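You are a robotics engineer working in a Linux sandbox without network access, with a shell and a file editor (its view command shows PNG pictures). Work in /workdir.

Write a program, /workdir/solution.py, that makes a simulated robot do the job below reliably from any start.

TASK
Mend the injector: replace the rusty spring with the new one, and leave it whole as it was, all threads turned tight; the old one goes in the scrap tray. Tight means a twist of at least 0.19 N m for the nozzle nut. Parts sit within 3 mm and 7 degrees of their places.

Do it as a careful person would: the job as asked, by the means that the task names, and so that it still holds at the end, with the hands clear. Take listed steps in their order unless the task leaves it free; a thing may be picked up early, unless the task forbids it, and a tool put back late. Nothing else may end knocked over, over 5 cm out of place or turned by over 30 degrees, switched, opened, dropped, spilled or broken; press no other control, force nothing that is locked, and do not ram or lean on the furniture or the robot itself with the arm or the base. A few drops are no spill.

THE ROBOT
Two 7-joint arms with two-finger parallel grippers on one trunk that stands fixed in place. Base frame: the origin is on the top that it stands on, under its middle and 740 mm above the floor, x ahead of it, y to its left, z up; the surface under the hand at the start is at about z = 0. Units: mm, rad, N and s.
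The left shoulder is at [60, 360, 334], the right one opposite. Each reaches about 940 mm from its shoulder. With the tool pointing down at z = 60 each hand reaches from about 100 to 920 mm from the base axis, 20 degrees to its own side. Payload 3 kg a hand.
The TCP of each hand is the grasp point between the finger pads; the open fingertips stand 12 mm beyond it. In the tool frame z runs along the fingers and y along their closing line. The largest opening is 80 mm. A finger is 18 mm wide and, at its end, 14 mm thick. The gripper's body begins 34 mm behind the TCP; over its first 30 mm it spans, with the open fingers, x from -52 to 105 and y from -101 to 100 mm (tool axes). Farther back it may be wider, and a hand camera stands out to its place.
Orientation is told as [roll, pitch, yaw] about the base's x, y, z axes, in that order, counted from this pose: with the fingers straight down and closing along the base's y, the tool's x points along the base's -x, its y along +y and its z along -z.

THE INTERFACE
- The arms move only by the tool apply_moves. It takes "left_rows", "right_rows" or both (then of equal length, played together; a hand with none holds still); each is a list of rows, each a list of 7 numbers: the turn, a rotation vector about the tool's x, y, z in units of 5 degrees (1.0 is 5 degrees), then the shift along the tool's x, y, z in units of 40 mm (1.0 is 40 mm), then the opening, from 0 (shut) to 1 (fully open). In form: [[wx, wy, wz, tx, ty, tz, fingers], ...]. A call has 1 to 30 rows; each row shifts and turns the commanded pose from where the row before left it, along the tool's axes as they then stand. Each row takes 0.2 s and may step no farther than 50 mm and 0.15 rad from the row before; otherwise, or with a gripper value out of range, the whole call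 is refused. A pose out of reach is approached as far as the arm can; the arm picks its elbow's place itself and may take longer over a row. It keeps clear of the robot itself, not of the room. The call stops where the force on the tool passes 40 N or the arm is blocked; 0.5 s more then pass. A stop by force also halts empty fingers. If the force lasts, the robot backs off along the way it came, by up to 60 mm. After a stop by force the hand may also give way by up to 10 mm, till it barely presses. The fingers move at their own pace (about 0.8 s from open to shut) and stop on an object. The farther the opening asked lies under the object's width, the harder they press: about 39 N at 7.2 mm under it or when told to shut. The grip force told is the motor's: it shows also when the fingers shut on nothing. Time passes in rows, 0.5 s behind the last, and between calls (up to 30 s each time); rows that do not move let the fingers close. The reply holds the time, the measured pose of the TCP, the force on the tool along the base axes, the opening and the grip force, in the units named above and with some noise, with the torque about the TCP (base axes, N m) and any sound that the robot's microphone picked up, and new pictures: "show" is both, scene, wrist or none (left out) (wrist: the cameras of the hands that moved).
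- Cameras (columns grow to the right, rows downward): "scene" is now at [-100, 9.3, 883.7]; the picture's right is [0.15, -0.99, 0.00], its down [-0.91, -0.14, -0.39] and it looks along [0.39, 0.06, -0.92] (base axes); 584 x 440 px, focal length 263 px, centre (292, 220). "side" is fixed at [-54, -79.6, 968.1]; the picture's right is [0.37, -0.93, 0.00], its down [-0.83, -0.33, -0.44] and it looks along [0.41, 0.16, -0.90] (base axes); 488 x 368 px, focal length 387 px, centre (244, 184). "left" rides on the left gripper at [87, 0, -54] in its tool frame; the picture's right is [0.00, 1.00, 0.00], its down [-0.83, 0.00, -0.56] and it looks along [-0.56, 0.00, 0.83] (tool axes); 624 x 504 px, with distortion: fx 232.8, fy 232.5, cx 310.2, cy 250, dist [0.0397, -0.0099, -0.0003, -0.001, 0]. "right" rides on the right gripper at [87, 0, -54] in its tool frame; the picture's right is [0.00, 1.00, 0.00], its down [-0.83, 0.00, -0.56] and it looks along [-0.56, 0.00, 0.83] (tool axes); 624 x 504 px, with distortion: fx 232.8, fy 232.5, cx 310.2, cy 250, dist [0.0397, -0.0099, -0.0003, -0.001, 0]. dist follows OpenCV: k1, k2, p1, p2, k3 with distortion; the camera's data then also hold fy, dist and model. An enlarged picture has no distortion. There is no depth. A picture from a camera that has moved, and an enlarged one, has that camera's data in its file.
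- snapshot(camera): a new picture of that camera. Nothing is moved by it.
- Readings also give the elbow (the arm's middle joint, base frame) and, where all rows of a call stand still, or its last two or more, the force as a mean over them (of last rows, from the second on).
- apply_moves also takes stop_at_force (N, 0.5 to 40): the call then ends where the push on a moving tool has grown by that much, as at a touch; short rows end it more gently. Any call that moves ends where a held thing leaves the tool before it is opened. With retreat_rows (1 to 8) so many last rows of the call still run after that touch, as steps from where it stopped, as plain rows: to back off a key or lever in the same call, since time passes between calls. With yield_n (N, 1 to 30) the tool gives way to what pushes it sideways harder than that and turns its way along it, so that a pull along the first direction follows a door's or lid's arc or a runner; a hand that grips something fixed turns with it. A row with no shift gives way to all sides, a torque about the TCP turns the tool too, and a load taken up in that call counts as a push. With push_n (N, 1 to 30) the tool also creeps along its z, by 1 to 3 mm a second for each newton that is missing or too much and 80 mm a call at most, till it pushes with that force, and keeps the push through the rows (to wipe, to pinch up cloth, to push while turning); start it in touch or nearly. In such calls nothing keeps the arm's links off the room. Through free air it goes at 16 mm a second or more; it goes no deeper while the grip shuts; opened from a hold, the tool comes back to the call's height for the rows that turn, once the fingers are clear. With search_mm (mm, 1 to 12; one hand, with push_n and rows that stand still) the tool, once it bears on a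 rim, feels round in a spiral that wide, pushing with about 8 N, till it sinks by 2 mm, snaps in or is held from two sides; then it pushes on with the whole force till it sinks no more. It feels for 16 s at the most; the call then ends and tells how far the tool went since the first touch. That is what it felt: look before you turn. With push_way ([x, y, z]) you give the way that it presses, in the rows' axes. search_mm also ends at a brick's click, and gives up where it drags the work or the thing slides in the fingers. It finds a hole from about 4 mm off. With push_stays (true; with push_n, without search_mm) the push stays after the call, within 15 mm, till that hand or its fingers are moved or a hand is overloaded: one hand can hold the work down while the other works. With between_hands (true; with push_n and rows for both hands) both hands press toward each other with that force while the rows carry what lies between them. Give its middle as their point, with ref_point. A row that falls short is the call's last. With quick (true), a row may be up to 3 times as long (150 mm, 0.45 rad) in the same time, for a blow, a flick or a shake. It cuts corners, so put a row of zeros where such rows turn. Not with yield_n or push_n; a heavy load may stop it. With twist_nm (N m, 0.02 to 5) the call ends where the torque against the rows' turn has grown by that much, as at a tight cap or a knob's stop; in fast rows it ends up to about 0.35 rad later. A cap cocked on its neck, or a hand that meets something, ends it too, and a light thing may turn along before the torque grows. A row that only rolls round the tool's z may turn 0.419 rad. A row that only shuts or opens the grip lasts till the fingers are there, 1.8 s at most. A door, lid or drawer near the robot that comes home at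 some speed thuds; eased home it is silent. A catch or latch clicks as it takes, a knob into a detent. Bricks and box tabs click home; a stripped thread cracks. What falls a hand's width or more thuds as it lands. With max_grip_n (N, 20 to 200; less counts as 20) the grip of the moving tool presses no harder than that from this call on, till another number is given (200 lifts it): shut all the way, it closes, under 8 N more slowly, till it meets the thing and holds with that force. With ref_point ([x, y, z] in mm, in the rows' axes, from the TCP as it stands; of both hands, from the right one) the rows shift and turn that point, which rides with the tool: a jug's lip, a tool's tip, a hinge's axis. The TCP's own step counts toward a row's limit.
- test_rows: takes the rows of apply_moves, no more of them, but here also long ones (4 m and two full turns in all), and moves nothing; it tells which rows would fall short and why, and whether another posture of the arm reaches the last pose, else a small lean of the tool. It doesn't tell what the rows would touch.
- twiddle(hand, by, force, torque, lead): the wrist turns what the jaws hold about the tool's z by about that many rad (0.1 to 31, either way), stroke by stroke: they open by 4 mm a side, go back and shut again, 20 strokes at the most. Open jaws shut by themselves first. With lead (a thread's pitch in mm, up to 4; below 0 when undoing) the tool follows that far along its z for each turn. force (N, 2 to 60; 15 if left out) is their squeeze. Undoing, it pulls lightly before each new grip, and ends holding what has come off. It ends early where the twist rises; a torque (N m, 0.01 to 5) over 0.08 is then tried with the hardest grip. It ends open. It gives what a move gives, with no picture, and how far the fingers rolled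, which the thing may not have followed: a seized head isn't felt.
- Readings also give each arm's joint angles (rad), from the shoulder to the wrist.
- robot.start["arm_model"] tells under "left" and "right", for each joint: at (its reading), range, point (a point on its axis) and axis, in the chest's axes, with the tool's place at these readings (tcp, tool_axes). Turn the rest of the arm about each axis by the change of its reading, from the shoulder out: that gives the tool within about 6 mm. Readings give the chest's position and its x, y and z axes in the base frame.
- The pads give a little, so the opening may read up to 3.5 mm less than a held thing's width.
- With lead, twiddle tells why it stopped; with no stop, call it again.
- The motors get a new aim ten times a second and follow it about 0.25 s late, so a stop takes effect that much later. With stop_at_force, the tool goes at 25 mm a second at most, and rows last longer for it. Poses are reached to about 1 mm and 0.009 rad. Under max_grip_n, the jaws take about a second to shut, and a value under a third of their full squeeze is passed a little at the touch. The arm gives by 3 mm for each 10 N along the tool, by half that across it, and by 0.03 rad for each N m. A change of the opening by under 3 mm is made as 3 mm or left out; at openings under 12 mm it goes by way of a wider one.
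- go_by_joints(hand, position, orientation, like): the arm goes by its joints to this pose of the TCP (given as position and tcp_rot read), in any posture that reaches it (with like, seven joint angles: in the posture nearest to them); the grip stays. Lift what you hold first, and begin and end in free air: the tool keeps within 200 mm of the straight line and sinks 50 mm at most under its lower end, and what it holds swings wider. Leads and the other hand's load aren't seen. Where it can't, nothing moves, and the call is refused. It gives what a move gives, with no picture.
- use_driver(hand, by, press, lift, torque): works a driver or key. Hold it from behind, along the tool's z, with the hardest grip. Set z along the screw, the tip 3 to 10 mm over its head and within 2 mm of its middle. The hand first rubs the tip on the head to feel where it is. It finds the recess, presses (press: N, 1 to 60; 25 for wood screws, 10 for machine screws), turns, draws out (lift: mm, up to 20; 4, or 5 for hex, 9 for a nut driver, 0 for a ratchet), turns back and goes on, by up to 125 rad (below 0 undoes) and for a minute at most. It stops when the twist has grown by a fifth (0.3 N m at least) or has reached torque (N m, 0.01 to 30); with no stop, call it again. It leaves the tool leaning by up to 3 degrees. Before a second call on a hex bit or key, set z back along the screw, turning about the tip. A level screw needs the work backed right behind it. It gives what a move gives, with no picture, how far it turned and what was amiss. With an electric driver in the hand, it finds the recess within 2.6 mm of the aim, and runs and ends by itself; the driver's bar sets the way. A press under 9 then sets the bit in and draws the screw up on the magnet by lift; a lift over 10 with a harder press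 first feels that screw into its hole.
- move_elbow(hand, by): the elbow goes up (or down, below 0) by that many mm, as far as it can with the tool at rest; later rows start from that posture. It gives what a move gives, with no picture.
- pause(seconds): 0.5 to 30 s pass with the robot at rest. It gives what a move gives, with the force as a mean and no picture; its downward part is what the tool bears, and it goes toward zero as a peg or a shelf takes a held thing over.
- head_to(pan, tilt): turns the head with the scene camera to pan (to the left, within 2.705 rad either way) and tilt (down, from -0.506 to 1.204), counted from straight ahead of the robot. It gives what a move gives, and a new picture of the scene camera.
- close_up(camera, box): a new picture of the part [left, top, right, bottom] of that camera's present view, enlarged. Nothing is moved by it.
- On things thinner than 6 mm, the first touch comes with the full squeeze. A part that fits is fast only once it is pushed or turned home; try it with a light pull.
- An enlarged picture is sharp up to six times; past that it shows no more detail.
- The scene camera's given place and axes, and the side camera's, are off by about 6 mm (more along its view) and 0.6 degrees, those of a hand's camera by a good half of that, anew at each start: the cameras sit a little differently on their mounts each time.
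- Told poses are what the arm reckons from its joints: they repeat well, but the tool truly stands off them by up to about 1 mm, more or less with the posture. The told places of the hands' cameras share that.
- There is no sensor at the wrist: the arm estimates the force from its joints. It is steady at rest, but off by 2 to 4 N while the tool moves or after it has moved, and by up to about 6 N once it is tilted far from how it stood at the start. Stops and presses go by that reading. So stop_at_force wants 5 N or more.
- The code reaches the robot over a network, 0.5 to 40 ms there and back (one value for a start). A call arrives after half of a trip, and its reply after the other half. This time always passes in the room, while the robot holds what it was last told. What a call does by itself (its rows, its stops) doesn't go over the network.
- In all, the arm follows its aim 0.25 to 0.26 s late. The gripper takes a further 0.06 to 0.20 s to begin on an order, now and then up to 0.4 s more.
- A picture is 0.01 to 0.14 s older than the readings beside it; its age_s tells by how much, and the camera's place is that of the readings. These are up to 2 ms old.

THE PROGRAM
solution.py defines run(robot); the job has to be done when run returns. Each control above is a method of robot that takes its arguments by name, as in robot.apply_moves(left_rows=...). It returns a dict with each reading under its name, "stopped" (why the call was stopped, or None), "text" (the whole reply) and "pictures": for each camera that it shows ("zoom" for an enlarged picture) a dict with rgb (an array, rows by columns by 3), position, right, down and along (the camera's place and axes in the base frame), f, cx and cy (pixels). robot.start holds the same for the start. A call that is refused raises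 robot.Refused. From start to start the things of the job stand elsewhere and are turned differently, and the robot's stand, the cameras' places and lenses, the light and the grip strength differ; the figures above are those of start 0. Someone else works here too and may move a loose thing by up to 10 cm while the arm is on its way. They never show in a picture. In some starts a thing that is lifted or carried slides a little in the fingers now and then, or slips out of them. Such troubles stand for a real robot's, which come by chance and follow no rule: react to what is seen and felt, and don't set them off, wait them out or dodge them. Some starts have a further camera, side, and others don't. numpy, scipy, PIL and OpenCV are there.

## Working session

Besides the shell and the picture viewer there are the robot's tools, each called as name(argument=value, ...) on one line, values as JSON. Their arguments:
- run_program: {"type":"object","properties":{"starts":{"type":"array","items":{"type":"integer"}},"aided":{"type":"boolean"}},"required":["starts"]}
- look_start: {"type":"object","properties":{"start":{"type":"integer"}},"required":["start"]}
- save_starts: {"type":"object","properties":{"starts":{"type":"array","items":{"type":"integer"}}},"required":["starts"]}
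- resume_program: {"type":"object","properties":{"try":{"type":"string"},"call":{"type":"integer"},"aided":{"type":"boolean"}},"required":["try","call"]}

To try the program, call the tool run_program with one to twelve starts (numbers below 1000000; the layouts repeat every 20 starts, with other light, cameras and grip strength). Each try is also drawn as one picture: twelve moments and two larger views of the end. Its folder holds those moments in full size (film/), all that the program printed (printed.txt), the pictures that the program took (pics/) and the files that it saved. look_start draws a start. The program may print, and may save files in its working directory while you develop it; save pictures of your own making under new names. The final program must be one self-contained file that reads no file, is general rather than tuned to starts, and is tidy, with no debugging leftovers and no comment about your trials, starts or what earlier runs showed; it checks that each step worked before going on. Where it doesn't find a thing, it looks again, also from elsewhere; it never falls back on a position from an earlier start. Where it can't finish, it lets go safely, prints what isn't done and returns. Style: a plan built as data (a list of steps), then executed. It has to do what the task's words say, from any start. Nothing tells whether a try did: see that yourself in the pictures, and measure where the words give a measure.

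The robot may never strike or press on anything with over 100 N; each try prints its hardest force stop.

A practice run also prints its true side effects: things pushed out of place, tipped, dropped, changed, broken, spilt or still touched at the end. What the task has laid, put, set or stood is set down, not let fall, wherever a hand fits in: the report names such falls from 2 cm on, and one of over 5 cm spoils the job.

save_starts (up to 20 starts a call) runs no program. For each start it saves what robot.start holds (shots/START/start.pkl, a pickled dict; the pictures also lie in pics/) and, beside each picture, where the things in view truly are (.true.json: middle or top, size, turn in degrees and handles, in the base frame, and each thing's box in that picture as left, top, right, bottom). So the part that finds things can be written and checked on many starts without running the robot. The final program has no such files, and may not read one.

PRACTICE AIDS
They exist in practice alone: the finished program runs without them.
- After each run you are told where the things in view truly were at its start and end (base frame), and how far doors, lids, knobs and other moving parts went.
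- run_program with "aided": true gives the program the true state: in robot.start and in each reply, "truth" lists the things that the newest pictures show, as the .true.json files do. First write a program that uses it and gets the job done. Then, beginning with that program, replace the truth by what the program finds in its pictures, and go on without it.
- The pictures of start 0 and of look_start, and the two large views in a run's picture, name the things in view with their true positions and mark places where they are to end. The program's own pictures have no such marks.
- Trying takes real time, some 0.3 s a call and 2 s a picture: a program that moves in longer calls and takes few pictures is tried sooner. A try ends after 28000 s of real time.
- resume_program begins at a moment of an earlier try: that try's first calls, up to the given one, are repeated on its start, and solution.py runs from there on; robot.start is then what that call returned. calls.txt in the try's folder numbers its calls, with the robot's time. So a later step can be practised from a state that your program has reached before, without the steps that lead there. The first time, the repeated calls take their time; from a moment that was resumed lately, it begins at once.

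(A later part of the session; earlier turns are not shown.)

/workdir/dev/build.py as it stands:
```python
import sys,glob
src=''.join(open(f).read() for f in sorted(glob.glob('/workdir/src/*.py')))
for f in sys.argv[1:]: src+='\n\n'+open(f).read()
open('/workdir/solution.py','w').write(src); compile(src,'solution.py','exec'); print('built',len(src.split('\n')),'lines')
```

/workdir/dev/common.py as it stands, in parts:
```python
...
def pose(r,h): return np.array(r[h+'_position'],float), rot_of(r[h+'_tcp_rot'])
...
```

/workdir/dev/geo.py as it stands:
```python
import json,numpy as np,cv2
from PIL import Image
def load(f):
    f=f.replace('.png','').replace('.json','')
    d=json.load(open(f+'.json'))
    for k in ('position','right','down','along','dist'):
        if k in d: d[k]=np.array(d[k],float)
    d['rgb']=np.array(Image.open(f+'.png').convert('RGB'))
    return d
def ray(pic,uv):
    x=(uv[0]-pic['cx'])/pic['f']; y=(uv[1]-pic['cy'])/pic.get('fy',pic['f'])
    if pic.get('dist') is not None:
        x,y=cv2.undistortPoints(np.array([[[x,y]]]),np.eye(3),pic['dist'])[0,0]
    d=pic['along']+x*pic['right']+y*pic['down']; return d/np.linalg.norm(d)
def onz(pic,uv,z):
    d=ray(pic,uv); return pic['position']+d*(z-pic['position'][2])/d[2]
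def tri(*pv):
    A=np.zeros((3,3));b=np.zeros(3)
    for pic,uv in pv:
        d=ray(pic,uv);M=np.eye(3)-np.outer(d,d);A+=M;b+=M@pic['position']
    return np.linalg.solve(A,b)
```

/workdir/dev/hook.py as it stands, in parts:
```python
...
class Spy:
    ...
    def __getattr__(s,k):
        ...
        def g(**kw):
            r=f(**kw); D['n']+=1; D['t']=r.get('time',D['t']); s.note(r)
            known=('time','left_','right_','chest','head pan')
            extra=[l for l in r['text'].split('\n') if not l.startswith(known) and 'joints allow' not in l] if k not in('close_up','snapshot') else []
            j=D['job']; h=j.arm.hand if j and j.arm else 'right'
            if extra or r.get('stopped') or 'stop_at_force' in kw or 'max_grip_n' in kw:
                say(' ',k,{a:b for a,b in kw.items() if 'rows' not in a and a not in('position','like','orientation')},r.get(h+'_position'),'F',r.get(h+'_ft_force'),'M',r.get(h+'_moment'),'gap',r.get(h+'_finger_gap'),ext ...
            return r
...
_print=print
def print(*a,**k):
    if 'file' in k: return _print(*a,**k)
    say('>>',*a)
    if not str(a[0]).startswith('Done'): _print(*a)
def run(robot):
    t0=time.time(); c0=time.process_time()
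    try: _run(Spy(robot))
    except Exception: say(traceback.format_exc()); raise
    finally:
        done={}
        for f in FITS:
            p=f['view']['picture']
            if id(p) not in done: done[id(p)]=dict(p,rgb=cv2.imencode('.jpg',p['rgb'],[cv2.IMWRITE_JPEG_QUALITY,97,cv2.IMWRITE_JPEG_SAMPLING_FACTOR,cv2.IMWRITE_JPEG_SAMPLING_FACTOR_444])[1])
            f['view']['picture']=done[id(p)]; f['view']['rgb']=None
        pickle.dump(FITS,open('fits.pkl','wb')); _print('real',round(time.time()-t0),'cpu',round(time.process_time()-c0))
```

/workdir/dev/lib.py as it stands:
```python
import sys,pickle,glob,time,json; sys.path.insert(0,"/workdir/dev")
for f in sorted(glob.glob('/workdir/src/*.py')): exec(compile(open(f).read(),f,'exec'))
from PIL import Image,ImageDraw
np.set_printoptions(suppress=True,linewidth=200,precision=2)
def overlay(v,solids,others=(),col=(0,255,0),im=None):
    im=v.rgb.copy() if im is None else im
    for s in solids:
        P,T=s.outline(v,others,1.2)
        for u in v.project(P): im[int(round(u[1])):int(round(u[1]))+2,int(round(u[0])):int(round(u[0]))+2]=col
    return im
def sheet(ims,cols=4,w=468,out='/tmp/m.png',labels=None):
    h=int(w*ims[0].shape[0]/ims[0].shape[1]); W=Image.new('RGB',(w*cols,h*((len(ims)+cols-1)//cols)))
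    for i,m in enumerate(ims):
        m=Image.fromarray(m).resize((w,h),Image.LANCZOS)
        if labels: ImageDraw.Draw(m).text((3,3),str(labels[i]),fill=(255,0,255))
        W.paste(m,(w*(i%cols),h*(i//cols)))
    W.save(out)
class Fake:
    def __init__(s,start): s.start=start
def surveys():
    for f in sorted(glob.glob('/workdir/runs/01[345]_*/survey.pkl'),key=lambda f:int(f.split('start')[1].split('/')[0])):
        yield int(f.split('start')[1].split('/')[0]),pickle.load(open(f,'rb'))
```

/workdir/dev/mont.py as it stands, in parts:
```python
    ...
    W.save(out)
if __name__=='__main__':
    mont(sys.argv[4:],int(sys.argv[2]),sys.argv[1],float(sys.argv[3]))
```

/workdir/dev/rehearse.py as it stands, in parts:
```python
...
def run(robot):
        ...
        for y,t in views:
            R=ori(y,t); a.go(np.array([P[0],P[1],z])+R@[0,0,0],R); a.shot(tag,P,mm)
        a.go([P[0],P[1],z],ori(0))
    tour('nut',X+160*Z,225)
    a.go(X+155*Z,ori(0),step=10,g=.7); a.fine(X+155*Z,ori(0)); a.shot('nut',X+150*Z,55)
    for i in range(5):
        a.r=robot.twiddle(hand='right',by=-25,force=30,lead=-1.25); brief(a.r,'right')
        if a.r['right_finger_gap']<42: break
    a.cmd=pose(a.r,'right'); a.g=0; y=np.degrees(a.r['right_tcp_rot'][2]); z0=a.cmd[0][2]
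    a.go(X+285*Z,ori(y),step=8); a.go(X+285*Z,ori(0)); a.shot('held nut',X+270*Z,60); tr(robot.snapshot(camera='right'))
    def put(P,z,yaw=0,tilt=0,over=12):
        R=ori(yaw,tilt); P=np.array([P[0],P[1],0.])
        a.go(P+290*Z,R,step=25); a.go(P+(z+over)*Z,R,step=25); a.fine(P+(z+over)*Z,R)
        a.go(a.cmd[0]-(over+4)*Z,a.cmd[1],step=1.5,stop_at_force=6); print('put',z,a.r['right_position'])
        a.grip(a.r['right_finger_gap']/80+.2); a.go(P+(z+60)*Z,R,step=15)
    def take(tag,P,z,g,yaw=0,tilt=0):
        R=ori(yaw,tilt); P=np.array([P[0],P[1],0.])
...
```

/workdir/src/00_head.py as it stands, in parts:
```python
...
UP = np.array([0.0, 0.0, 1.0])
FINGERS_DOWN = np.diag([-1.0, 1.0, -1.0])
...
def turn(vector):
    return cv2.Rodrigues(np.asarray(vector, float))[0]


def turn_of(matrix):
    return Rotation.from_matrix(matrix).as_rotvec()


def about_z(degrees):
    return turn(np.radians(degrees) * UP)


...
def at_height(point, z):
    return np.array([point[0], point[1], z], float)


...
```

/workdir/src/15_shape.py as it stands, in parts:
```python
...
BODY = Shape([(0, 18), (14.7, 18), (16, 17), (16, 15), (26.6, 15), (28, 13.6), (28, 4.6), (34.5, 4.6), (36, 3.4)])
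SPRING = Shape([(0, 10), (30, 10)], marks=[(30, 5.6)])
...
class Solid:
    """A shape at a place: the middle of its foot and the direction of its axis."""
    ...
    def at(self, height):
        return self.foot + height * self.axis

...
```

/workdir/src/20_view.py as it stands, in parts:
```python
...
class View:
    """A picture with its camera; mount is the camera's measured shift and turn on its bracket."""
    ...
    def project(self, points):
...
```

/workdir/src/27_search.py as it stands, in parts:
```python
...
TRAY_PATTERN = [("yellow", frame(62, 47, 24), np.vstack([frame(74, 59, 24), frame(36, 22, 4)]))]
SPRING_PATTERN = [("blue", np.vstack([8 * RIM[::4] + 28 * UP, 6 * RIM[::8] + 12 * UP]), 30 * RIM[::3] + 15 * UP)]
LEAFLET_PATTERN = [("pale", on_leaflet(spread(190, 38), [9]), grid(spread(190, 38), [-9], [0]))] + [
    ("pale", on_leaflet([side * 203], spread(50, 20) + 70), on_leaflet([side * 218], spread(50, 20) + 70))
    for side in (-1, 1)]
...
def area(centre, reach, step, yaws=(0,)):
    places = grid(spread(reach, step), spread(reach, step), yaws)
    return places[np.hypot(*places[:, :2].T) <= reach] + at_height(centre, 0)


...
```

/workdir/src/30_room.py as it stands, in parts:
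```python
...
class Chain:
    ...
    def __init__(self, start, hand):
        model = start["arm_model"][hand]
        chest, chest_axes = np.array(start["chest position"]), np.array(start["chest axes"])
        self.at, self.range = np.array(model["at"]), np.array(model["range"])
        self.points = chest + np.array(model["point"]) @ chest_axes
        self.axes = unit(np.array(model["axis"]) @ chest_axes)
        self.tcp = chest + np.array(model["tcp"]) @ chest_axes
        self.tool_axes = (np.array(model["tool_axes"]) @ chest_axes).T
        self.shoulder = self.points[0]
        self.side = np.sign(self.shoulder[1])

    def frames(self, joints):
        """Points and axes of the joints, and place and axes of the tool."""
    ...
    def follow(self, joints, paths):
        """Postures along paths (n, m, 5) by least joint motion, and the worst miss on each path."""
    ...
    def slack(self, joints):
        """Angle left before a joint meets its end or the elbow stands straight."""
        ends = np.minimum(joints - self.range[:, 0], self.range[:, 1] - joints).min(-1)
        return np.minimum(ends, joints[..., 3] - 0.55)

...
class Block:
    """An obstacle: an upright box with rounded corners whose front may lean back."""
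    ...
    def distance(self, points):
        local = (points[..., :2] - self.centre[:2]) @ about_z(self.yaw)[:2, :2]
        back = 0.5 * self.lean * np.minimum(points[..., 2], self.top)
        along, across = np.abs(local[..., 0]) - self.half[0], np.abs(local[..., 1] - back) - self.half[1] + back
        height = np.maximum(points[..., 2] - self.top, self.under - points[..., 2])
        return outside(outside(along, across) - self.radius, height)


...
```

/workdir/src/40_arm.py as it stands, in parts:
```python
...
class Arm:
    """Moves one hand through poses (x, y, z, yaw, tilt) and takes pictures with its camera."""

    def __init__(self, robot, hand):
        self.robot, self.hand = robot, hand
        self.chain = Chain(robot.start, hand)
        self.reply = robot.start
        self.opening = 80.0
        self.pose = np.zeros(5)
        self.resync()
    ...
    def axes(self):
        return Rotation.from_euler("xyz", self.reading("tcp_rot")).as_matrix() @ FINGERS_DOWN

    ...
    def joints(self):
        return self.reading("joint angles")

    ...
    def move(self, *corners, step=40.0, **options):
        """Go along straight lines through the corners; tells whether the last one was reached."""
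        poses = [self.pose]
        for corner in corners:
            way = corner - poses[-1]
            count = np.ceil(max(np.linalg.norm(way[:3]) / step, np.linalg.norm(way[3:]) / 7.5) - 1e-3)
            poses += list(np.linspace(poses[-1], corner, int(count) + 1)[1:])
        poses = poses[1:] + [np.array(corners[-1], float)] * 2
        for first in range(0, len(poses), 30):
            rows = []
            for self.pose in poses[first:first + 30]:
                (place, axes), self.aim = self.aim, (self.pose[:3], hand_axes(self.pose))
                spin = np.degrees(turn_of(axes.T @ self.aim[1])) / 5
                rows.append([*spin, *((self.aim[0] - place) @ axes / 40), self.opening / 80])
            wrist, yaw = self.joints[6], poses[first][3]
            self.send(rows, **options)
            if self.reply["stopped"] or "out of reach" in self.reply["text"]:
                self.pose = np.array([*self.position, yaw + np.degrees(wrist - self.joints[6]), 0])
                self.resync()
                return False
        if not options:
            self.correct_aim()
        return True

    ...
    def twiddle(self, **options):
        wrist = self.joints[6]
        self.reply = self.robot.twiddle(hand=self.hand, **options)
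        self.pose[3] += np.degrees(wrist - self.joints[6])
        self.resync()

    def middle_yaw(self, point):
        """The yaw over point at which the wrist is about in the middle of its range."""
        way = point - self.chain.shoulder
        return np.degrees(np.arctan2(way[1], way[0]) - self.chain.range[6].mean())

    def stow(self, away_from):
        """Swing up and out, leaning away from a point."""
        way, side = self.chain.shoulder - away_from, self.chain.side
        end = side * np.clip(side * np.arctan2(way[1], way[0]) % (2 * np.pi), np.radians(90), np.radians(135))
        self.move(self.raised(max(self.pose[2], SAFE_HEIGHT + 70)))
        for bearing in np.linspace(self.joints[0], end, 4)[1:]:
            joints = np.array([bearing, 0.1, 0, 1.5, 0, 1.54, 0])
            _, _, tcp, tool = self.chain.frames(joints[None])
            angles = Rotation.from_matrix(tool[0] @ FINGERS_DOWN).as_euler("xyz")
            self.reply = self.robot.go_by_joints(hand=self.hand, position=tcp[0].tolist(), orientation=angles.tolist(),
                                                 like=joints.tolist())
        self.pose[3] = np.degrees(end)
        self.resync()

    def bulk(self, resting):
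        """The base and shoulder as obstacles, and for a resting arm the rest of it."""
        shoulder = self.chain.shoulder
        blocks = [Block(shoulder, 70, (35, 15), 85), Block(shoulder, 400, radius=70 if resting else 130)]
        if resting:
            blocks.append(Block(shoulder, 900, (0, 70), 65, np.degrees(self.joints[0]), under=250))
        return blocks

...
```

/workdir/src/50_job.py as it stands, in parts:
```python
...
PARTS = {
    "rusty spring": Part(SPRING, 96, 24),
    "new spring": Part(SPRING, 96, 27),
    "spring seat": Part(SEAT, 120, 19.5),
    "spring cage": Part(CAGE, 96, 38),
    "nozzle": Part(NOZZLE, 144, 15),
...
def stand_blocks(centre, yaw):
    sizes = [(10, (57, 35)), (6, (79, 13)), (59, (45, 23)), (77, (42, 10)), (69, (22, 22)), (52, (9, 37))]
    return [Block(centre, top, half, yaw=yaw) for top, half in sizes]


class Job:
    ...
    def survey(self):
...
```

run_program(starts=[0,2,12,9], aided=true)

```text
start 0: the program ran to its end; ended at 1 s after 2 calls; force stops 0; side effects: none; picture: runs/015_start0/film.png
truly, at the start (base frame, mm): new spring middle [203.0, 97.0, 15.0], turned -98.0 degrees; nozzle nut middle [255.0, 80.0, 126.0], turned -90.0 degrees; scrap tray top [311.0, -98.0, 4.0], turned 152.0 degrees; leaflet middle [555.0, 79.0, 133.0], turned -86.0 degrees; carton middle [521.0, 456.0, 28.0], turned -88.0 degrees; carton middle [532.0, -281.0, 23.0], turned -93.0 degrees; grease tin middle [640.0, -268.0, 30.0], turned -89.0 degrees; cleaner spray can middle [623.0, 555.0, 100.0], turned -94.0 degrees; lapping tin middle [628.0, 467.0, 23.0], turned -91.0 degrees; scrap tray middle [311.0, -98.0, 14.0], turned 152.0 degrees; carton middle [525.0, 559.0, 23.0], turned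 -95.0 degrees; carton middle [525.0, -390.0, 20.0], turned -95.0 degrees
truly, at the end (base frame, mm): new spring middle [203.0, 97.0, 15.0], turned -98.0 degrees; nozzle nut middle [255.0, 80.0, 126.0], turned -90.0 degrees; scrap tray top [311.0, -98.0, 4.0], turned 152.0 degrees; leaflet middle [555.0, 79.0, 133.0], turned -86.0 degrees; carton middle [532.0, -281.0, 23.0], turned -93.0 degrees; grease tin middle [640.0, -268.0, 30.0], turned -89.0 degrees; scrap tray middle [311.0, -98.0, 14.0], turned 152.0 degrees; carton middle [521.0, 456.0, 28.0], turned -88.0 degrees; cleaner spray can middle [623.0, 555.0, 100.0], turned -94.0 degrees; carton middle [525.0, -390.0, 20.0], turned -95.0 degrees
Stopped: it found no way there; nothing moved. Not done: find the injector, the new spring and the tray; unscrew the nozzle nut; stand the nozzle nut on the bench; stand the nozzle on the bench; stand the spring cage on the bench; rest the spring seat on the nut; put the rusty spring in the scrap tray; fit the new spring; fit the spring seat; fit the spring cage; fit the nozzle; set the nozzle nut on its thread; screw the nozzle nut tight; take the hand clear.
real 1 cpu 0

start 2: the program ran to its end; ended at 3 s after 3 calls; force stops 0; side effects: none; picture: runs/015_start2/film.png
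truly, at the start (base frame, mm): new spring middle [766.0, -77.0, 15.0], turned 95.0 degrees; nozzle middle [595.0, -130.0, 164.0], turned 90.0 degrees; nozzle nut middle [595.0, -130.0, 126.0], turned 90.0 degrees; scrap tray top [521.0, 12.0, 4.0], turned 55.0 degrees; scrap tray middle [521.0, 12.0, 14.0], turned 55.0 degrees; leaflet middle [309.0, -225.0, 133.0], turned 93.0 degrees; carton middle [318.0, 231.0, 23.0], turned 87.0 degrees
truly, at the end (base frame, mm): new spring middle [766.0, -77.0, 15.0], turned 95.0 degrees; nozzle middle [595.0, -130.0, 164.0], turned 90.0 degrees; nozzle nut middle [595.0, -130.0, 126.0], turned 90.0 degrees; scrap tray top [521.0, 12.0, 4.0], turned 55.0 degrees; leaflet middle [309.0, -225.0, 133.0], turned 93.0 degrees
Stopped: it found no way there; nothing moved. Not done: find the injector, the new spring and the tray; unscrew the nozzle nut; stand the nozzle nut on the bench; stand the nozzle on the bench; stand the spring cage on the bench; rest the spring seat on the nut; put the rusty spring in the scrap tray; fit the new spring; fit the spring seat; fit the spring cage; fit the nozzle; set the nozzle nut on its thread; screw the nozzle nut tight; take the hand clear.
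real 2 cpu 0

start 12: the program ran to its end; ended at 1 s after 2 calls; force stops 0; side effects: none; picture: runs/015_start12/film.png
truly, at the start (base frame, mm): new spring middle [157.0, 228.0, 15.0], turned 114.0 degrees; nozzle nut middle [205.0, 230.0, 126.0], turned -90.0 degrees; scrap tray top [197.0, 41.0, 4.0], turned -174.0 degrees; leaflet middle [493.0, 278.0, 133.0], turned -95.0 degrees; grease tin middle [590.0, -117.0, 30.0], turned -89.0 degrees; cleaner spray can middle [573.0, 705.0, 100.0], turned -94.0 degrees; carton middle [471.0, 606.0, 28.0], turned -88.0 degrees; carton middle [482.0, -131.0, 23.0], turned -93.0 degrees; carton middle [475.0, 710.0, 23.0], turned -95.0 degrees; lapping tin middle [578.0, 617.0, 23.0], turned -91.0 degrees
truly, at the end (base frame, mm): new spring middle [157.0, 228.0, 15.0], turned 114.0 degrees; nozzle nut middle [205.0, 230.0, 126.0], turned -90.0 degrees; scrap tray top [197.0, 41.0, 4.0], turned -174.0 degrees; leaflet middle [493.0, 278.0, 133.0], turned -95.0 degrees; grease tin middle [590.0, -117.0, 30.0], turned -89.0 degrees; carton middle [482.0, -131.0, 23.0], turned -93.0 degrees; cleaner spray can middle [573.0, 705.0, 100.0], turned -94.0 degrees; carton middle [471.0, 606.0, 28.0], turned -88.0 degrees; carton middle [475.0, 710.0, 23.0], turned -95.0 degrees; lapping tin middle [578.0, 617.0, 23.0], turned -91.0 degrees
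Stopped: it found no way there; nothing moved. Not done: find the injector, the new spring and the tray; unscrew the nozzle nut; stand the nozzle nut on the bench; stand the nozzle on the bench; stand the spring cage on the bench; rest the spring seat on the nut; put the rusty spring in the scrap tray; fit the new spring; fit the spring seat; fit the spring cage; fit the nozzle; set the nozzle nut on its thread; screw the nozzle nut tight; take the hand clear.
real 1 cpu 0

start 9: the program ran to its end; ended at 3 s after 3 calls; force stops 0; side effects: none; picture: runs/015_start9/film.png
truly, at the start (base frame, mm): new spring middle [651.0, -204.0, 15.0], turned -119.0 degrees; nozzle middle [695.0, -230.0, 164.0], turned 90.0 degrees; nozzle nut middle [695.0, -230.0, 126.0], turned 90.0 degrees; scrap tray top [662.0, -12.0, 4.0], turned -2.0 degrees; leaflet middle [458.0, -315.0, 133.0], turned 89.0 degrees; carton middle [429.0, -606.0, 28.0], turned 92.0 degrees; carton middle [418.0, 131.0, 23.0], turned 87.0 degrees; grease tin middle [310.0, 117.0, 30.0], turned 91.0 degrees; lapping tin middle [322.0, -617.0, 23.0], turned 89.0 degrees; cleaner spray can middle [327.0, -705.0, 100.0], turned 86.0 degrees
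truly, at the end (base frame, mm): new spring middle [651.0, -204.0, 15.0], turned -119.0 degrees; nozzle middle [695.0, -230.0, 164.0], turned 90.0 degrees; nozzle nut middle [695.0, -230.0, 126.0], turned 90.0 degrees; scrap tray top [662.0, -12.0, 4.0], turned -2.0 degrees; leaflet middle [458.0, -315.0, 133.0], turned 89.0 degrees; carton middle [429.0, -606.0, 28.0], turned 92.0 degrees; lapping tin middle [322.0, -617.0, 23.0], turned 89.0 degrees; cleaner spray can middle [327.0, -705.0, 100.0], turned 86.0 degrees
Stopped: it found no way there; nothing moved. Not done: find the injector, the new spring and the tray; unscrew the nozzle nut; stand the nozzle nut on the bench; stand the nozzle on the bench; stand the spring cage on the bench; rest the spring seat on the nut; put the rusty spring in the scrap tray; fit the new spring; fit the spring seat; fit the spring cage; fit the nozzle; set the nozzle nut on its thread; screw the nozzle nut tight; take the hand clear.
real 2 cpu 0
```

```bash
cd /workdir; cat > /tmp/t.py <<'E'
exec(open('/workdir/dev/lib.py').read())
for s in (12,0,9):
    st=pickle.load(open(f'/workdir/shots/{s}/start.pkl','rb')); a=Arm(Fake(st),'left'); print(s,a.joints)
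    way=a.position-a.chain.shoulder; b0=np.degrees(np.arctan2(way[1],way[0]))
    for R,z,b in ((400,640,110),(350,500,110),(600,450,110),(660,430,110),(660,430,125),(700,430,115),(720,430,110)):
        sw=np.vstack([np.linspace([np.hypot(*way[:2]),b0,a.pose[2]],[R,b0,z],5),np.linspace([R,b0,z],[R,b,z],15)])
        P=np.array([[*at_height(a.chain.shoulder+about_z(an)[:,0]*r,zz),an if i>4 else an*i/4,0] for i,(r,an,zz) in enumerate(sw)])
        q,m=a.chain.follow(a.joints,P[None]); print('  ',R,z,b,np.degrees(q[0,-1]).round(),m.round(1),a.chain.frames(q[0,-1:])[0][0,3].round())
E
python3 /tmp/t.py
```

```text
12 [-0.45 -0.56 -0.04  2.42 -0.02  1.27 -0.48]
   400 640 110 [-63. -26. -31.  93. -14. 108.  14.] [0.1] [-11. 314. 649.]
   350 500 110 [-71. -43. -26. 128. -17.  92.  19.] [0.] [-27. 220. 616.]
   600 450 110 [-73.   9. -40.  92.   6.  81.  -4.] [0.1] [ 41. 481. 637.]
   660 430 110 [-82.  22. -36.  78.  13.  83.  -7.] [0.2] [ 38. 546. 601.]
   660 430 125 [-93.  24. -42.  78.  16.  84.  -9.] [0.2] [ -3. 540. 599.]
   700 430 115 [-94.  32. -33.  63.  17.  89.  -8.] [0.9] [  0. 584. 565.]
   720 430 110 [-95.  38. -27.  53.  16.  93.  -6.] [2.7] [  1. 607. 539.]
0 [ 0.09 -0.37  0.04  2.37  0.02  1.14  0.12]
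   400 640 110 [-41. -34. -41.  93. -23. 112.  24.] [0.1] [-70. 320. 631.]
   350 500 110 [-52. -51. -36. 127. -27.  97.  30.] [0.] [-105.  230.  584.]
   600 450 110 [-60.  11. -55.  92.   9.  81.  -6.] [0.3] [ 55. 487. 635.]
   660 430 110 [-74.  25. -47.  78.  18.  84. -10.] [0.4] [ 53. 554. 596.]
   660 430 125 [-86.  27. -52.  78.  21.  85. -12.] [0.7] [  9. 552. 593.]
   700 430 115 [-89.  34. -41.  63.  22.  90. -10.] [0.7] [ 10. 590. 560.]
   720 430 110 [-92.  39. -34.  52.  21.  93.  -8.] [1.8] [  7. 611. 536.]
9 [ 0.55 -0.12  0.07  1.95  0.01  1.31  0.63]
   400 640 110 [-26. -42. -44.  91. -32. 117.  32.] [0.1] [-115.  338.  609.]
   350 500 110 [-39. -59. -40. 126. -34. 104.  39.] [0.] [-159.  252.  551.]
   600 450 110 [-52.  14. -65.  92.  13.  82.  -9.] [1.2] [ 69. 495. 631.]
   660 430 110 [-69.  28. -55.  78.  22.  85. -12.] [1.1] [ 64. 561. 591.]
   660 430 125 [-82.  30. -59.  78.  25.  86. -14.] [1.7] [ 17. 561. 588.]
   700 430 115 [-86.  36. -47.  63.  25.  91. -12.] [1.6] [ 16. 595. 556.]
   720 430 110 [-89.  40. -39.  52.  24.  94.  -9.] [1.9] [ 11. 614. 534.]
```

```bash
cd /workdir; python3 - <<'E'
import pickle
st=pickle.load(open('/workdir/shots/0/start.pkl','rb')); m=st['arm_model']['left']; print(m['axis'],m['range'])
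s=open('/workdir/src/30_room.py').read()
s=s.replace('''        self.side = np.sign(self.shoulder[1])
''','''        self.side = np.sign(self.shoulder[1])
        self.sense = np.sign(self.axes[0, 2])
''')
open('/workdir/src/30_room.py','w').write(s)
s=open('/workdir/src/40_arm.py').read()
s=s.replace("yaw + np.degrees(wrist - self.joints[6]), 0])","yaw + self.chain.sense * np.degrees(wrist - self.joints[6]), 0])")
s=s.replace("self.pose[3] += np.degrees(wrist - self.joints[6])","self.pose[3] += self.chain.sense * np.degrees(wrist - self.joints[6])")
s=s.replace("- self.chain.range[6].mean())","- self.chain.sense * self.chain.range[6].mean())")
s=s.replace("np.linspace(self.joints[0], end, 4)","np.linspace(self.joints[0], self.chain.sense * end, 4)")
s=s.replace("np.degrees(self.joints[0]), under","self.chain.sense * np.degrees(self.joints[0]), under")
open('/workdir/src/40_arm.py','w').write(s)
E
python3 dev/build.py dev/hook.py
```

```text
[[0.0, 0.0, -1.0], [0.0883, 0.9961, 0.0], [0.3635, -0.0322, -0.931], [0.1275, 0.9917, 0.0154], [-0.9022, 0.1095, 0.4171], [0.1203, 0.9927, -0.0002], [0.0003, 0.0002, 1.0]] [[-2.86234, 2.86234], [-1.72788, 1.72788], [-2.86234, 2.86234], [0.10472, 3.03687], [-2.86234, 2.86234], [-0.57596, 3.12414], [-3.64774, 2.07694]]
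built 1251 lines
```

run_program(starts=[2,12,9], aided=true)

```text
start 2: the program crashed; ended at 22 s after 14 calls; force stops 0; side effects: none; picture: runs/016_start2/film.png
truly, at the start (base frame, mm): new spring middle [766.0, -77.0, 15.0], turned 95.0 degrees; nozzle middle [595.0, -130.0, 164.0], turned 90.0 degrees; nozzle nut middle [595.0, -130.0, 126.0], turned 90.0 degrees; scrap tray top [521.0, 12.0, 4.0], turned 55.0 degrees; scrap tray middle [521.0, 12.0, 14.0], turned 55.0 degrees; leaflet middle [309.0, -225.0, 133.0], turned 93.0 degrees; carton middle [318.0, 231.0, 23.0], turned 87.0 degrees
truly, at the end (base frame, mm): new spring middle [766.0, -77.0, 15.0], turned 95.0 degrees; nozzle middle [595.0, -130.0, 164.0], turned 90.0 degrees; nozzle nut middle [595.0, -130.0, 126.0], turned 90.0 degrees; scrap tray top [521.0, 12.0, 4.0], turned 55.0 degrees; scrap tray middle [521.0, 12.0, 14.0], turned 55.0 degrees; leaflet middle [309.0, -225.0, 133.0], turned 93.0 degrees
real 17 cpu 3
Traceback (most recent call last):
  File "solution.py", line 1242, in run
    try: _run(Spy(robot))
         ~~~~^^^^^^^^^^^^
  File "solution.py", line 1178, in run
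    action(job, *arguments)
    ~~~~~~^^^^^^^^^^^^^^^^^
  File "solution.py", line 894, in survey
    yaw = search(views, STAND_PATTERN, area(centre, 0, 1, range(0, 180, 6)), (0, 0, 6))[0][2]
          ~~~~~~^^^^^^^^^^^^^^^^^^^^^^^^^^^^^^^^^^^^^^^^^^^^^^^^^^^^^^^^^^^^^^^^^^^^^^^
  File "solution.py", line 1221, in search
    r=_search(*a); say('  search',a[1][0][0],r[0],round(r[1],2)); return r
  File "solution.py", line 394, in search
    scores = np.concatenate([pattern_score(views, pattern, part, steps[0] / 4)
                             ~~~~~~~~~~~~~^^^^^^^^^^^^^^^^^^^^^^^^^^^^^^^^^^^^
  File "solution.py", line 386, in pattern_score
    sums = sum(sample(view.colour(colour, blur), view.project(points)).mean(1) for view in views)
  File "solution.py", line 386, in <genexpr>
    sums = sum(sample(view.colour(colour, blur), view.project(points)).mean(1) for view in views)
                      ~~~~~~~~~~~^^^^^^^^^^^^^^
  File "solution.py", line 230, in colour
    self.maps[name, blur] = np.dstack([cv2.GaussianBlur(share, (0, 0), blur) * valid, valid])
                                       ~~~~~~~~~~~~~~~~^^^^^^^^^^^^^^^^^^^^^
cv2.error: OpenCV(4.12.0) /io/opencv/modules/imgproc/src/smooth.dispatch.cpp:293: error: (-215:Assertion failed) ksize.width > 0 && ksize.width % 2 == 1 && ksize.height > 0 && ksize.height % 2 == 1 in function 'createGaussianKernels'

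start 12: the program crashed; ended at 20 s after 14 calls; force stops 0; side effects: none; picture: runs/016_start12/film.png
truly, at the start (base frame, mm): new spring middle [157.0, 228.0, 15.0], turned 114.0 degrees; nozzle nut middle [205.0, 230.0, 126.0], turned -90.0 degrees; scrap tray top [197.0, 41.0, 4.0], turned -174.0 degrees; leaflet middle [493.0, 278.0, 133.0], turned -95.0 degrees; grease tin middle [590.0, -117.0, 30.0], turned -89.0 degrees; cleaner spray can middle [573.0, 705.0, 100.0], turned -94.0 degrees; carton middle [471.0, 606.0, 28.0], turned -88.0 degrees; carton middle [482.0, -131.0, 23.0], turned -93.0 degrees; carton middle [475.0, 710.0, 23.0], turned -95.0 degrees; lapping tin middle [578.0, 617.0, 23.0], turned -91.0 degrees
truly, at the end (base frame, mm): new spring middle [157.0, 228.0, 15.0], turned 114.0 degrees; nozzle middle [205.0, 230.0, 164.0], turned -90.0 degrees; nozzle nut middle [205.0, 230.0, 126.0], turned -90.0 degrees; scrap tray top [197.0, 41.0, 4.0], turned -174.0 degrees; leaflet middle [493.0, 278.0, 133.0], turned -95.0 degrees; scrap tray middle [197.0, 41.0, 14.0], turned -174.0 degrees
real 17 cpu 3
Traceback (most recent call last):
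  File "solution.py", line 1242, in run
    try: _run(Spy(robot))
         ~~~~^^^^^^^^^^^^
  File "solution.py", line 1178, in run
    action(job, *arguments)
    ~~~~~~^^^^^^^^^^^^^^^^^
  File "solution.py", line 894, in survey
    yaw = search(views, STAND_PATTERN, area(centre, 0, 1, range(0, 180, 6)), (0, 0, 6))[0][2]
          ~~~~~~^^^^^^^^^^^^^^^^^^^^^^^^^^^^^^^^^^^^^^^^^^^^^^^^^^^^^^^^^^^^^^^^^^^^^^^
  File "solution.py", line 1221, in search
    r=_search(*a); say('  search',a[1][0][0],r[0],round(r[1],2)); return r
  File "solution.py", line 394, in search
    scores = np.concatenate([pattern_score(views, pattern, part, steps[0] / 4)
                             ~~~~~~~~~~~~~^^^^^^^^^^^^^^^^^^^^^^^^^^^^^^^^^^^^
  File "solution.py", line 386, in pattern_score
    sums = sum(sample(view.colour(colour, blur), view.project(points)).mean(1) for view in views)
  File "solution.py", line 386, in <genexpr>
    sums = sum(sample(view.colour(colour, blur), view.project(points)).mean(1) for view in views)
                      ~~~~~~~~~~~^^^^^^^^^^^^^^
  File "solution.py", line 230, in colour
    self.maps[name, blur] = np.dstack([cv2.GaussianBlur(share, (0, 0), blur) * valid, valid])
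                                       ~~~~~~~~~~~~~~~~^^^^^^^^^^^^^^^^^^^^^
cv2.error: OpenCV(4.12.0) /io/opencv/modules/imgproc/src/smooth.dispatch.cpp:293: error: (-215:Assertion failed) ksize.width > 0 && ksize.width % 2 == 1 && ksize.height > 0 && ksize.height % 2 == 1 in function 'createGaussianKernels'

start 9: the program crashed; ended at 22 s after 14 calls; force stops 0; side effects: none; picture: runs/016_start9/film.png
truly, at the start (base frame, mm): new spring middle [651.0, -204.0, 15.0], turned -119.0 degrees; nozzle middle [695.0, -230.0, 164.0], turned 90.0 degrees; nozzle nut middle [695.0, -230.0, 126.0], turned 90.0 degrees; scrap tray top [662.0, -12.0, 4.0], turned -2.0 degrees; leaflet middle [458.0, -315.0, 133.0], turned 89.0 degrees; carton middle [429.0, -606.0, 28.0], turned 92.0 degrees; carton middle [418.0, 131.0, 23.0], turned 87.0 degrees; grease tin middle [310.0, 117.0, 30.0], turned 91.0 degrees; lapping tin middle [322.0, -617.0, 23.0], turned 89.0 degrees; cleaner spray can middle [327.0, -705.0, 100.0], turned 86.0 degrees
truly, at the end (base frame, mm): new spring middle [651.0, -204.0, 15.0], turned -119.0 degrees; nozzle middle [695.0, -230.0, 164.0], turned 90.0 degrees; nozzle nut middle [695.0, -230.0, 126.0], turned 90.0 degrees; scrap tray top [662.0, -12.0, 4.0], turned -2.0 degrees; leaflet middle [458.0, -315.0, 133.0], turned 89.0 degrees; scrap tray middle [662.0, -12.0, 14.0], turned -2.0 degrees
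real 17 cpu 3
Traceback (most recent call last):
  File "solution.py", line 1242, in run
    try: _run(Spy(robot))
         ~~~~^^^^^^^^^^^^
  File "solution.py", line 1178, in run
    action(job, *arguments)
    ~~~~~~^^^^^^^^^^^^^^^^^
  File "solution.py", line 894, in survey
    yaw = search(views, STAND_PATTERN, area(centre, 0, 1, range(0, 180, 6)), (0, 0, 6))[0][2]
          ~~~~~~^^^^^^^^^^^^^^^^^^^^^^^^^^^^^^^^^^^^^^^^^^^^^^^^^^^^^^^^^^^^^^^^^^^^^^^
  File "solution.py", line 1221, in search
    r=_search(*a); say('  search',a[1][0][0],r[0],round(r[1],2)); return r
  File "solution.py", line 394, in search
    scores = np.concatenate([pattern_score(views, pattern, part, steps[0] / 4)
                             ~~~~~~~~~~~~~^^^^^^^^^^^^^^^^^^^^^^^^^^^^^^^^^^^^
  File "solution.py", line 386, in pattern_score
    sums = sum(sample(view.colour(colour, blur), view.project(points)).mean(1) for view in views)
  File "solution.py", line 386, in <genexpr>
    sums = sum(sample(view.colour(colour, blur), view.project(points)).mean(1) for view in views)
                      ~~~~~~~~~~~^^^^^^^^^^^^^^
  File "solution.py", line 230, in colour
    self.maps[name, blur] = np.dstack([cv2.GaussianBlur(share, (0, 0), blur) * valid, valid])
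                                       ~~~~~~~~~~~~~~~~^^^^^^^^^^^^^^^^^^^^^
cv2.error: OpenCV(4.12.0) /io/opencv/modules/imgproc/src/smooth.dispatch.cpp:293: error: (-215:Assertion failed) ksize.width > 0 && ksize.width % 2 == 1 && ksize.height > 0 && ksize.height % 2 == 1 in function 'createGaussianKernels'
```

```bash
cd /workdir; sed -i 's|pattern_score(views, pattern, part, steps\[0\] / 4)|pattern_score(views, pattern, part, max(steps[0] / 4, 1.0))|' src/27_search.py
sed -i "s|except Exception: say(traceback.format_exc()); raise|except Exception: say(traceback.format_exc()); _print('CRASH',traceback.format_exc()[-300:])|" dev/hook.py
cat > dev/mock.py <<'E'
# kinematic mock: python3 dev/mock.py start [start...]
exec(open('/workdir/dev/lib.py').read())
import traceback,os
LAY=json.load(open('/workdir/dev/layouts.json'))
class Mock:
    class Refused(Exception): pass
    def __init__(s,n):
        s.start=pickle.load(open(f'/workdir/shots/{n}/start.pkl','rb')); s.T=LAY[str(n)]; s.r={k:v for k,v in s.start.items() if k!='pictures'}
        s.A={h:Arm(Fake(s.start),h) for h in('left','right')}; s.q={h:a.joints for h,a in s.A.items()}; s.cmd={h:(a.position,a.axes) for h,a in s.A.items()}
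        c=np.array(s.T['injector'][:2]); s.S={k:Solid(p.shape,at_height(c,p.home)) for k,p in PARTS.items()}; s.S['new spring']=Solid(SPRING,at_height(s.T['new spring'],0)); s.S['body']=Solid(BODY,at_height(c,68))
        s.held=None; s.gap=80; s.t=0; s.n=0; s.h='right'; s.qs=[]
    def go(s,h,p,R):
        ch=s.A[h].chain; q=s.q[h][None]
        for _ in range(4):
            pts,ax,tcp,tool=ch.frames(q); m=np.hstack([(p-tcp)/300,turn_of(R@tool.swapaxes(1,2))]); J=np.concatenate([np.cross(ax,tcp[:,None]-pts)/300,ax],2)
            q=q+(J@np.linalg.solve(J.swapaxes(1,2)@J+1e-5*np.eye(6),m[...,None]))[...,0]
        if ch.slack(q)[0]<0: print('   !! joint end',q)
        s.q[h]=q[0]; s.cmd[h]=(p,R); s.qs.append(q[0])
        if s.held: s.S[s.held]=Solid(s.hold.shape,p+R@s.hold.foot,R@s.hold.axis)
    def reply(s,h,stopped=None):
        p,R=s.cmd[h]; s.n+=1; s.h=h
        s.r=dict(s.r,**{h+'_position':p,h+'_tcp_rot':Rotation.from_matrix(R@FINGERS_DOWN).as_euler('xyz'),h+'_joint angles':s.q[h],h+'_finger_gap':s.gap,'stopped':stopped,'text':'','time':s.t}); return s.r
    def fingers(s,h,g):
        p,R=s.cmd[h]
        if g<5 and not s.held:
            k=min(PARTS,key=lambda k:np.linalg.norm(s.S[k].at(PARTS[k].grip if s.S[k].lean<30 else s.S[k].shape.height/2)-p)); o=s.S[k]; s.held=k; s.hold=Solid(o.shape,(o.foot-p)@R,o.axis@R); s.gap=PARTS[k].width
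        elif g>5: s.held=None; s.gap=g
    def apply_moves(s,left_rows=None,right_rows=None,**k):
        h='left' if left_rows else 'right'
        for r in np.array(left_rows or right_rows):
            p,R=s.cmd[h]; w=np.radians(r[:3]*5); assert np.linalg.norm(w)<.15 and np.linalg.norm(r[3:6])*40<50,r
            s.go(h,p+R@r[3:6]*40,R@turn(w)); s.fingers(h,r[6]*80); s.t+=.2
        s.t+=.5; return s.reply(h)
    def go_by_joints(s,hand,position,orientation,like):
        s.q[hand]=np.array(like); s.cmd[hand]=(np.array(position),Rotation.from_euler('xyz',orientation).as_matrix()@FINGERS_DOWN); return s.reply(hand)
    def twiddle(s,hand,by,lead,**k):
        nut=s.S['nozzle nut']; z=np.clip(nut.foot[2]-2.5*lead,85,93.5); p,R=s.cmd[hand]; p=p+(z-nut.foot[2])*UP; nut.foot=at_height(nut.foot,z); s.t+=70
        for i in range(10): R=R@turn(np.sign(by)*.2618*UP); s.go(hand,p,R)
        s.gap=57
        if z>93.4 and by<0: s.fingers(hand,0)
        return s.reply(hand,'twist rises' if z<85.1 else None)
    def pause(s,seconds): return s.reply(s.h)
    def pic(s,h):
        a=s.A[h]; p,R=s.cmd[h]; r,d,al=a.camera_axes@R.T; s.n+=1
        return dict(a.lens,position=p+R@a.camera_place,right=r,down=d,along=al,rgb=np.zeros((504,624,3),np.uint8))
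    def snapshot(s,camera): return dict(pictures={camera:s.pic(camera)})
    def close_up(s,camera,box): return dict(pictures=dict(zoom=s.pic(camera)))
def fit(view,guess,span,doubt,pivot=None,axes=None,others=()):
    o=min((o for o in M.S.values() if o.shape is guess.shape),key=lambda o:np.linalg.norm(o.foot-guess.foot))
    return Solid(o.shape,o.foot.copy(),o.axis.copy(),.8) if np.linalg.norm(o.foot-guess.foot)<max(span)+6 else Solid(o.shape,guess.foot,guess.axis,.1)
def search(views,pattern,places,steps):
    T=M.T
    if pattern is LEAFLET_PATTERN: l=T['leaflet']; return np.array([*(np.array(l[:2])-96.5*about_z(l[2])[:2,1]),l[2]]),.8
    if pattern is SPRING_PATTERN: return at_height(M.S['new spring'].foot,0),.9
    return np.array(T['scrap tray' if pattern is TRAY_PATTERN else 'injector'],float),.8
def bare_spots(views,centre,reach,room):
    P=area(centre,reach,10); T=M.T; l=T['leaflet']; c=np.array(T['injector'][:2]); sg=1 if T['injector'][2]<0 else -1
    B=[Block(np.array(l),10,(210,97),yaw=l[2]),Block(np.array(T['scrap tray']),10,(75,60),yaw=T['scrap tray'][2]),Block(c,10,(40,100)),Block(np.array(T['new spring']),10,radius=25),Block(c+sg*np.array([95,140]),10,radius=35),Block(np.array([60,360]),10,radius=120),Block(np.array([60,-360]),10,radius=120),Block(np.array([-40,0]),10,radius=110)]
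    return P[np.min([b.distance(P) for b in B],0)>room]
_plan=Arm.plan
def plan(s,*a):
    r=_plan(s,*a); L=s.last_plan; PL.append(L)
    if VERB or L['arrive']<12 or L['cross']<15 or L['slack']<.2: print('  ',sys._getframe(2).f_code.co_name,J.held,a[0][r[1]].round(),{k:np.round(v,1).tolist() for k,v in L.items()})
    return r
Arm.plan=plan
_i=Job.__init__
def init(s,r):
    global J; _i(s,r); J=s
Job.__init__=init
VERB=os.environ.get('V'); _print=print
def print(*a):
    if VERB or not str(a[0]).startswith('Done'): _print(*[str(x)[:260] for x in a])
if __name__=='__main__':
  for n in sys.argv[1:]:
    M=Mock(int(n)); PL=[]; t0=time.time(); _print('start',n)
    try: run(M)
    except Exception: _print(traceback.format_exc()[-900:])
    _print('   sim',round(M.t),'calls',M.n,'cpu',round(time.time()-t0),'q3,q5 max',np.abs(np.array(M.qs)[:,[2,4]]).max(0))
E
python3 - <<'E'
import json,glob,pickle
L={}
for s in range(20):
    T={}
    for f in glob.glob(f'/workdir/shots/{s}/pics/*.true.json'):
        for t in json.load(open(f))['things']:
            if 'centre' in t: T[t['name']]=t
    for f in glob.glob(f'/workdir/runs/01[34]_start{s}/survey.pkl'): T.update(pickle.load(open(f,'rb'))['truth'])
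    g=lambda n:T[n]['centre'][:2]+[T[n]['yaw']] if n in T else None
    L[s]={'injector':g('nozzle nut'),'new spring':g('new spring'),'scrap tray':g('scrap tray'),'leaflet':g('leaflet')}
L[12]['scrap tray']=[197,41,-174]
print({s:[k for k,v in l.items() if v is None] for s,l in L.items() if None in l.values()})
json.dump(L,open('/workdir/dev/layouts.json','w'))
E
V=1 python3 dev/mock.py 12 | cut -c1-230
```

```text
{15: ['scrap tray'], 16: ['scrap tray'], 17: ['scrap tray', 'leaflet'], 18: ['leaflet']}
start 12
   hover_over None [205. 230. 350.   1.   0.] {'cost': 0.0, 'height': 350.0, 'cross': 36.2, 'arrive': 36.2, 'slack': 0.7, 'end': [1.1, 0.2, 0.3, 1.8, -0.1, 1.2, 1.3]}
   hover_over None [265. 230. 350. 106.   0.] {'cost': 5.5, 'height': 350.0, 'cross': 35.3, 'arrive': 82.3, 'slack': 0.7, 'end': [0.9, 0.2, 0.4, 1.7, -0.1, 1.2, -0.6]}
   hover_over None [265. 230. 350. 241.   0.] {'cost': 5.7, 'height': 350.0, 'cross': 65.2, 'arrive': 65.3, 'slack': 0.8, 'end': [0.7, 0.3, 0.6, 1.7, -0.2, 1.2, -2.9]}
   hover_over None [205. 230. 205. 271.   0.] {'cost': 3.6, 'height': 205.0, 'cross': 36.8, 'arrive': 36.8, 'slack': 0.5, 'end': [0.7, 0.4, 0.7, 2.0, -0.3, 0.9, -3.2]}
   hover_over None [205. 230. 205. 121.   0.] {'cost': 12.0, 'height': 205.0, 'cross': 18.2, 'arrive': 36.8, 'slack': 0.5, 'end': [1.1, 0.3, 0.3, 2.0, -0.1, 0.8, -0.7]}
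   hover_over None [205. 230. 205.   1.   0.] {'cost': 9.0, 'height': 205.0, 'cross': 20.9, 'arrive': 36.8, 'slack': 0.8, 'end': [1.3, 0.3, 0.0, 2.0, -0.0, 0.8, 1.3]}
Done: find the injector, the new spring and the tray.
   reach_round_nut None [205. 230. 155.  46.   0.] {'cost': 12.3, 'height': 200.0, 'cross': 21.0, 'arrive': 23.6, 'slack': 0.8, 'end': [1.2, 0.4, 0.1, 2.0, -0.1, 0.7, 0.6]}
Done: unscrew the nozzle nut.
   lower_onto nozzle nut [335. 300.  70. 202.   0.] {'cost': 22.4, 'height': 310, 'cross': 28.9, 'arrive': 36.9, 'slack': 0.8, 'end': [0.9, 0.9, 0.4, 1.5, -0.4, 0.9, -2.1]}
Done: stand the nozzle nut on the bench.
   take None [205. 230. 159. 181.   0.] {'cost': 1.8, 'height': 250, 'cross': 36.8, 'arrive': 36.8, 'slack': 0.9, 'end': [0.9, 0.5, 0.5, 2.0, -0.3, 0.8, -1.6]}
   lower_onto nozzle [345. -10.  15. 186.   0.] {'cost': 19.1, 'height': 250, 'cross': 51.5, 'arrive': 38.0, 'slack': 0.5, 'end': [0.6, 0.5, 0.2, 2.5, -0.4, 0.2, -2.1]}
Done: stand the nozzle on the bench.
   take None [205. 230. 134. 181.   0.] {'cost': 2.9, 'height': 190, 'cross': 28.0, 'arrive': 36.8, 'slack': 0.5, 'end': [0.8, 0.5, 0.5, 2.0, -0.4, 0.7, -1.6]}
   lower_onto spring cage [335. 150.  38.  17.   0.] {'cost': 20.3, 'height': 250, 'cross': 45.4, 'arrive': 29.3, 'slack': 0.9, 'end': [0.9, 0.6, 0.2, 2.1, -0.2, 0.5, 0.9]}
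Done: stand the spring cage on the bench.
   take None [205. 230. 140.   1.   0.] {'cost': 3.0, 'height': 190, 'cross': 28.0, 'arrive': 36.8, 'slack': 0.7, 'end': [1.1, 0.5, 0.3, 2.0, -0.2, 0.7, 1.4]}
   lower_onto spring seat [335. 300.  94.   7.   0.] {'cost': 2.3, 'height': 190, 'cross': 40.0, 'arrive': 51.1, 'slack': 0.7, 'end': [1.0, 0.8, 0.2, 1.5, -0.2, 0.9, 1.2]}
Done: rest the spring seat on the nut.
   take None [205. 230. 120.   1.   0.] {'cost': 3.0, 'height': 165.0, 'cross': 27.1, 'arrive': 36.8, 'slack': 0.6, 'end': [1.1, 0.5, 0.3, 2.0, -0.2, 0.7, 1.4]}
   scrap rusty spring [197.  41.  28.  -4.   0.] {'cost': 0.9, 'height': 178.0, 'cross': 36.1, 'arrive': 42.0, 'slack': 0.4, 'end': [1.0, 0.4, 0.1, 2.6, -0.3, 0.2, 1.5]}
Done: put the rusty spring in the scrap tray.
Stopped: no free way there. Not done: fit the new spring; fit the spring seat; fit the spring cage; fit the nozzle; set the nozzle nut on its thread; screw the nozzle nut tight; take the hand clear.
   sim 344 calls 97 cpu 33 q3,q5 max [0.68 0.43]
```

```bash
cd /workdir; ls runs/016_start12/pics | grep png | tr '\n' ' '; grep -v fit# runs/016_start12/log.txt | head -12 | cut -c1-200; cat > /tmp/t.py <<'E'
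exec(open('/workdir/dev/lib.py').read())
from geo import load
def wire(im,v,b,col=(0,255,0),z0=0):
    an=np.radians(np.arange(0,361,10)); o=np.c_[np.sign(np.cos(an)+1e-9)*b.half[0]+b.radius*np.cos(an),np.sign(np.sin(an)+1e-9)*b.half[1]+b.radius*np.sin(an),0*an]@about_z(b.yaw).T+at_height(b.centre,0)
    u=v.project(o+b.top*UP); cv2.polylines(im,[np.round(u*8).astype(np.int32)],True,col,1,cv2.LINE_AA,3)
ims=[]
d=dict(surveys())[0]; m=pickle.load(open('/tmp/mount0.pkl','rb'))
L=pickle.load(open('/workdir/runs/011_start0/log.pkl','rb'))
for i in (45,46,48):
    v=View(L[i]['pic'],m); im=v.rgb.copy()
    for b in stand_blocks(np.array([255,80.2]),90): wire(im,v,b)
    ims.append(im)
for f in sorted(glob.glob('runs/016_start12/pics/*right.png'))[1:4]:
    v=View(load(f),np.zeros(6)); im=v.rgb.copy()
    for z,r in((0,75),(140,60),(250,60)): wire(im,v,Block(np.array([60,360]),z,radius=r))
    wire(im,v,Block(np.array([20,360]),20,(30,10),85),(255,0,0))
    ims.append(im)
sheet(ims,3,624)
E
python3 /tmp/t.py
```

```text
000_left.png 000_right.png 000_scene.png 000_side.png 009_right.png 010_zoom.png 012_right.png 013_zoom.png 016_right.png 017_zoom.png [0 0s]   search red [193.2 210.6   0. ] 0.72
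[5 8s]   plan (array([253.2, 210.6, 350. ,   1.9,   0. ]), {'cost': 3.04, 'height': 350.0, 'cross': 65.06, 'arrive': 65.06, 'slack': 0.84, 'end': [1.0, 0.16, 0.26, 1.83, -0.04, 1.16, 1.24]})
[7 11s]   search red [207.2 233.8  90. ] 0.78
[8 11s]   plan (array([207.2, 233.8, 350. , 121.1,   0. ]), {'cost': 3.13, 'height': 350.0, 'cross': 33.76, 'arrive': 33.76, 'slack': 0.83, 'end': [0.9, 0.2, 0.46, 1.79, -0.1, 1.18, -0.72]})
[11 16s]   plan (array([267.2, 233.8, 350. , 241.1,   0. ]), {'cost': 5.78, 'height': 350.0, 'cross': 35.74, 'arrive': 51.72, 'slack': 0.8, 'end': [0.65, 0.29, 0.66, 1.71, -0.19, 1.21, -2.85]})
[14 20s]   calibrate (3, array([-1.8, -3. ,  2.6]), array([-0. ,  0. ,  0.4]), array([205.2, 229.9, 166. ]))
[14 20s]   search pale [399.8 284.5 265.8] 0.68
[14 20s] Traceback (most recent call last):
  File "solution.py", line 1242, in run
    try: _run(Spy(robot))
         ~~~~^^^^^^^^^^^^
  File "solution.py", line 1178, in run
```

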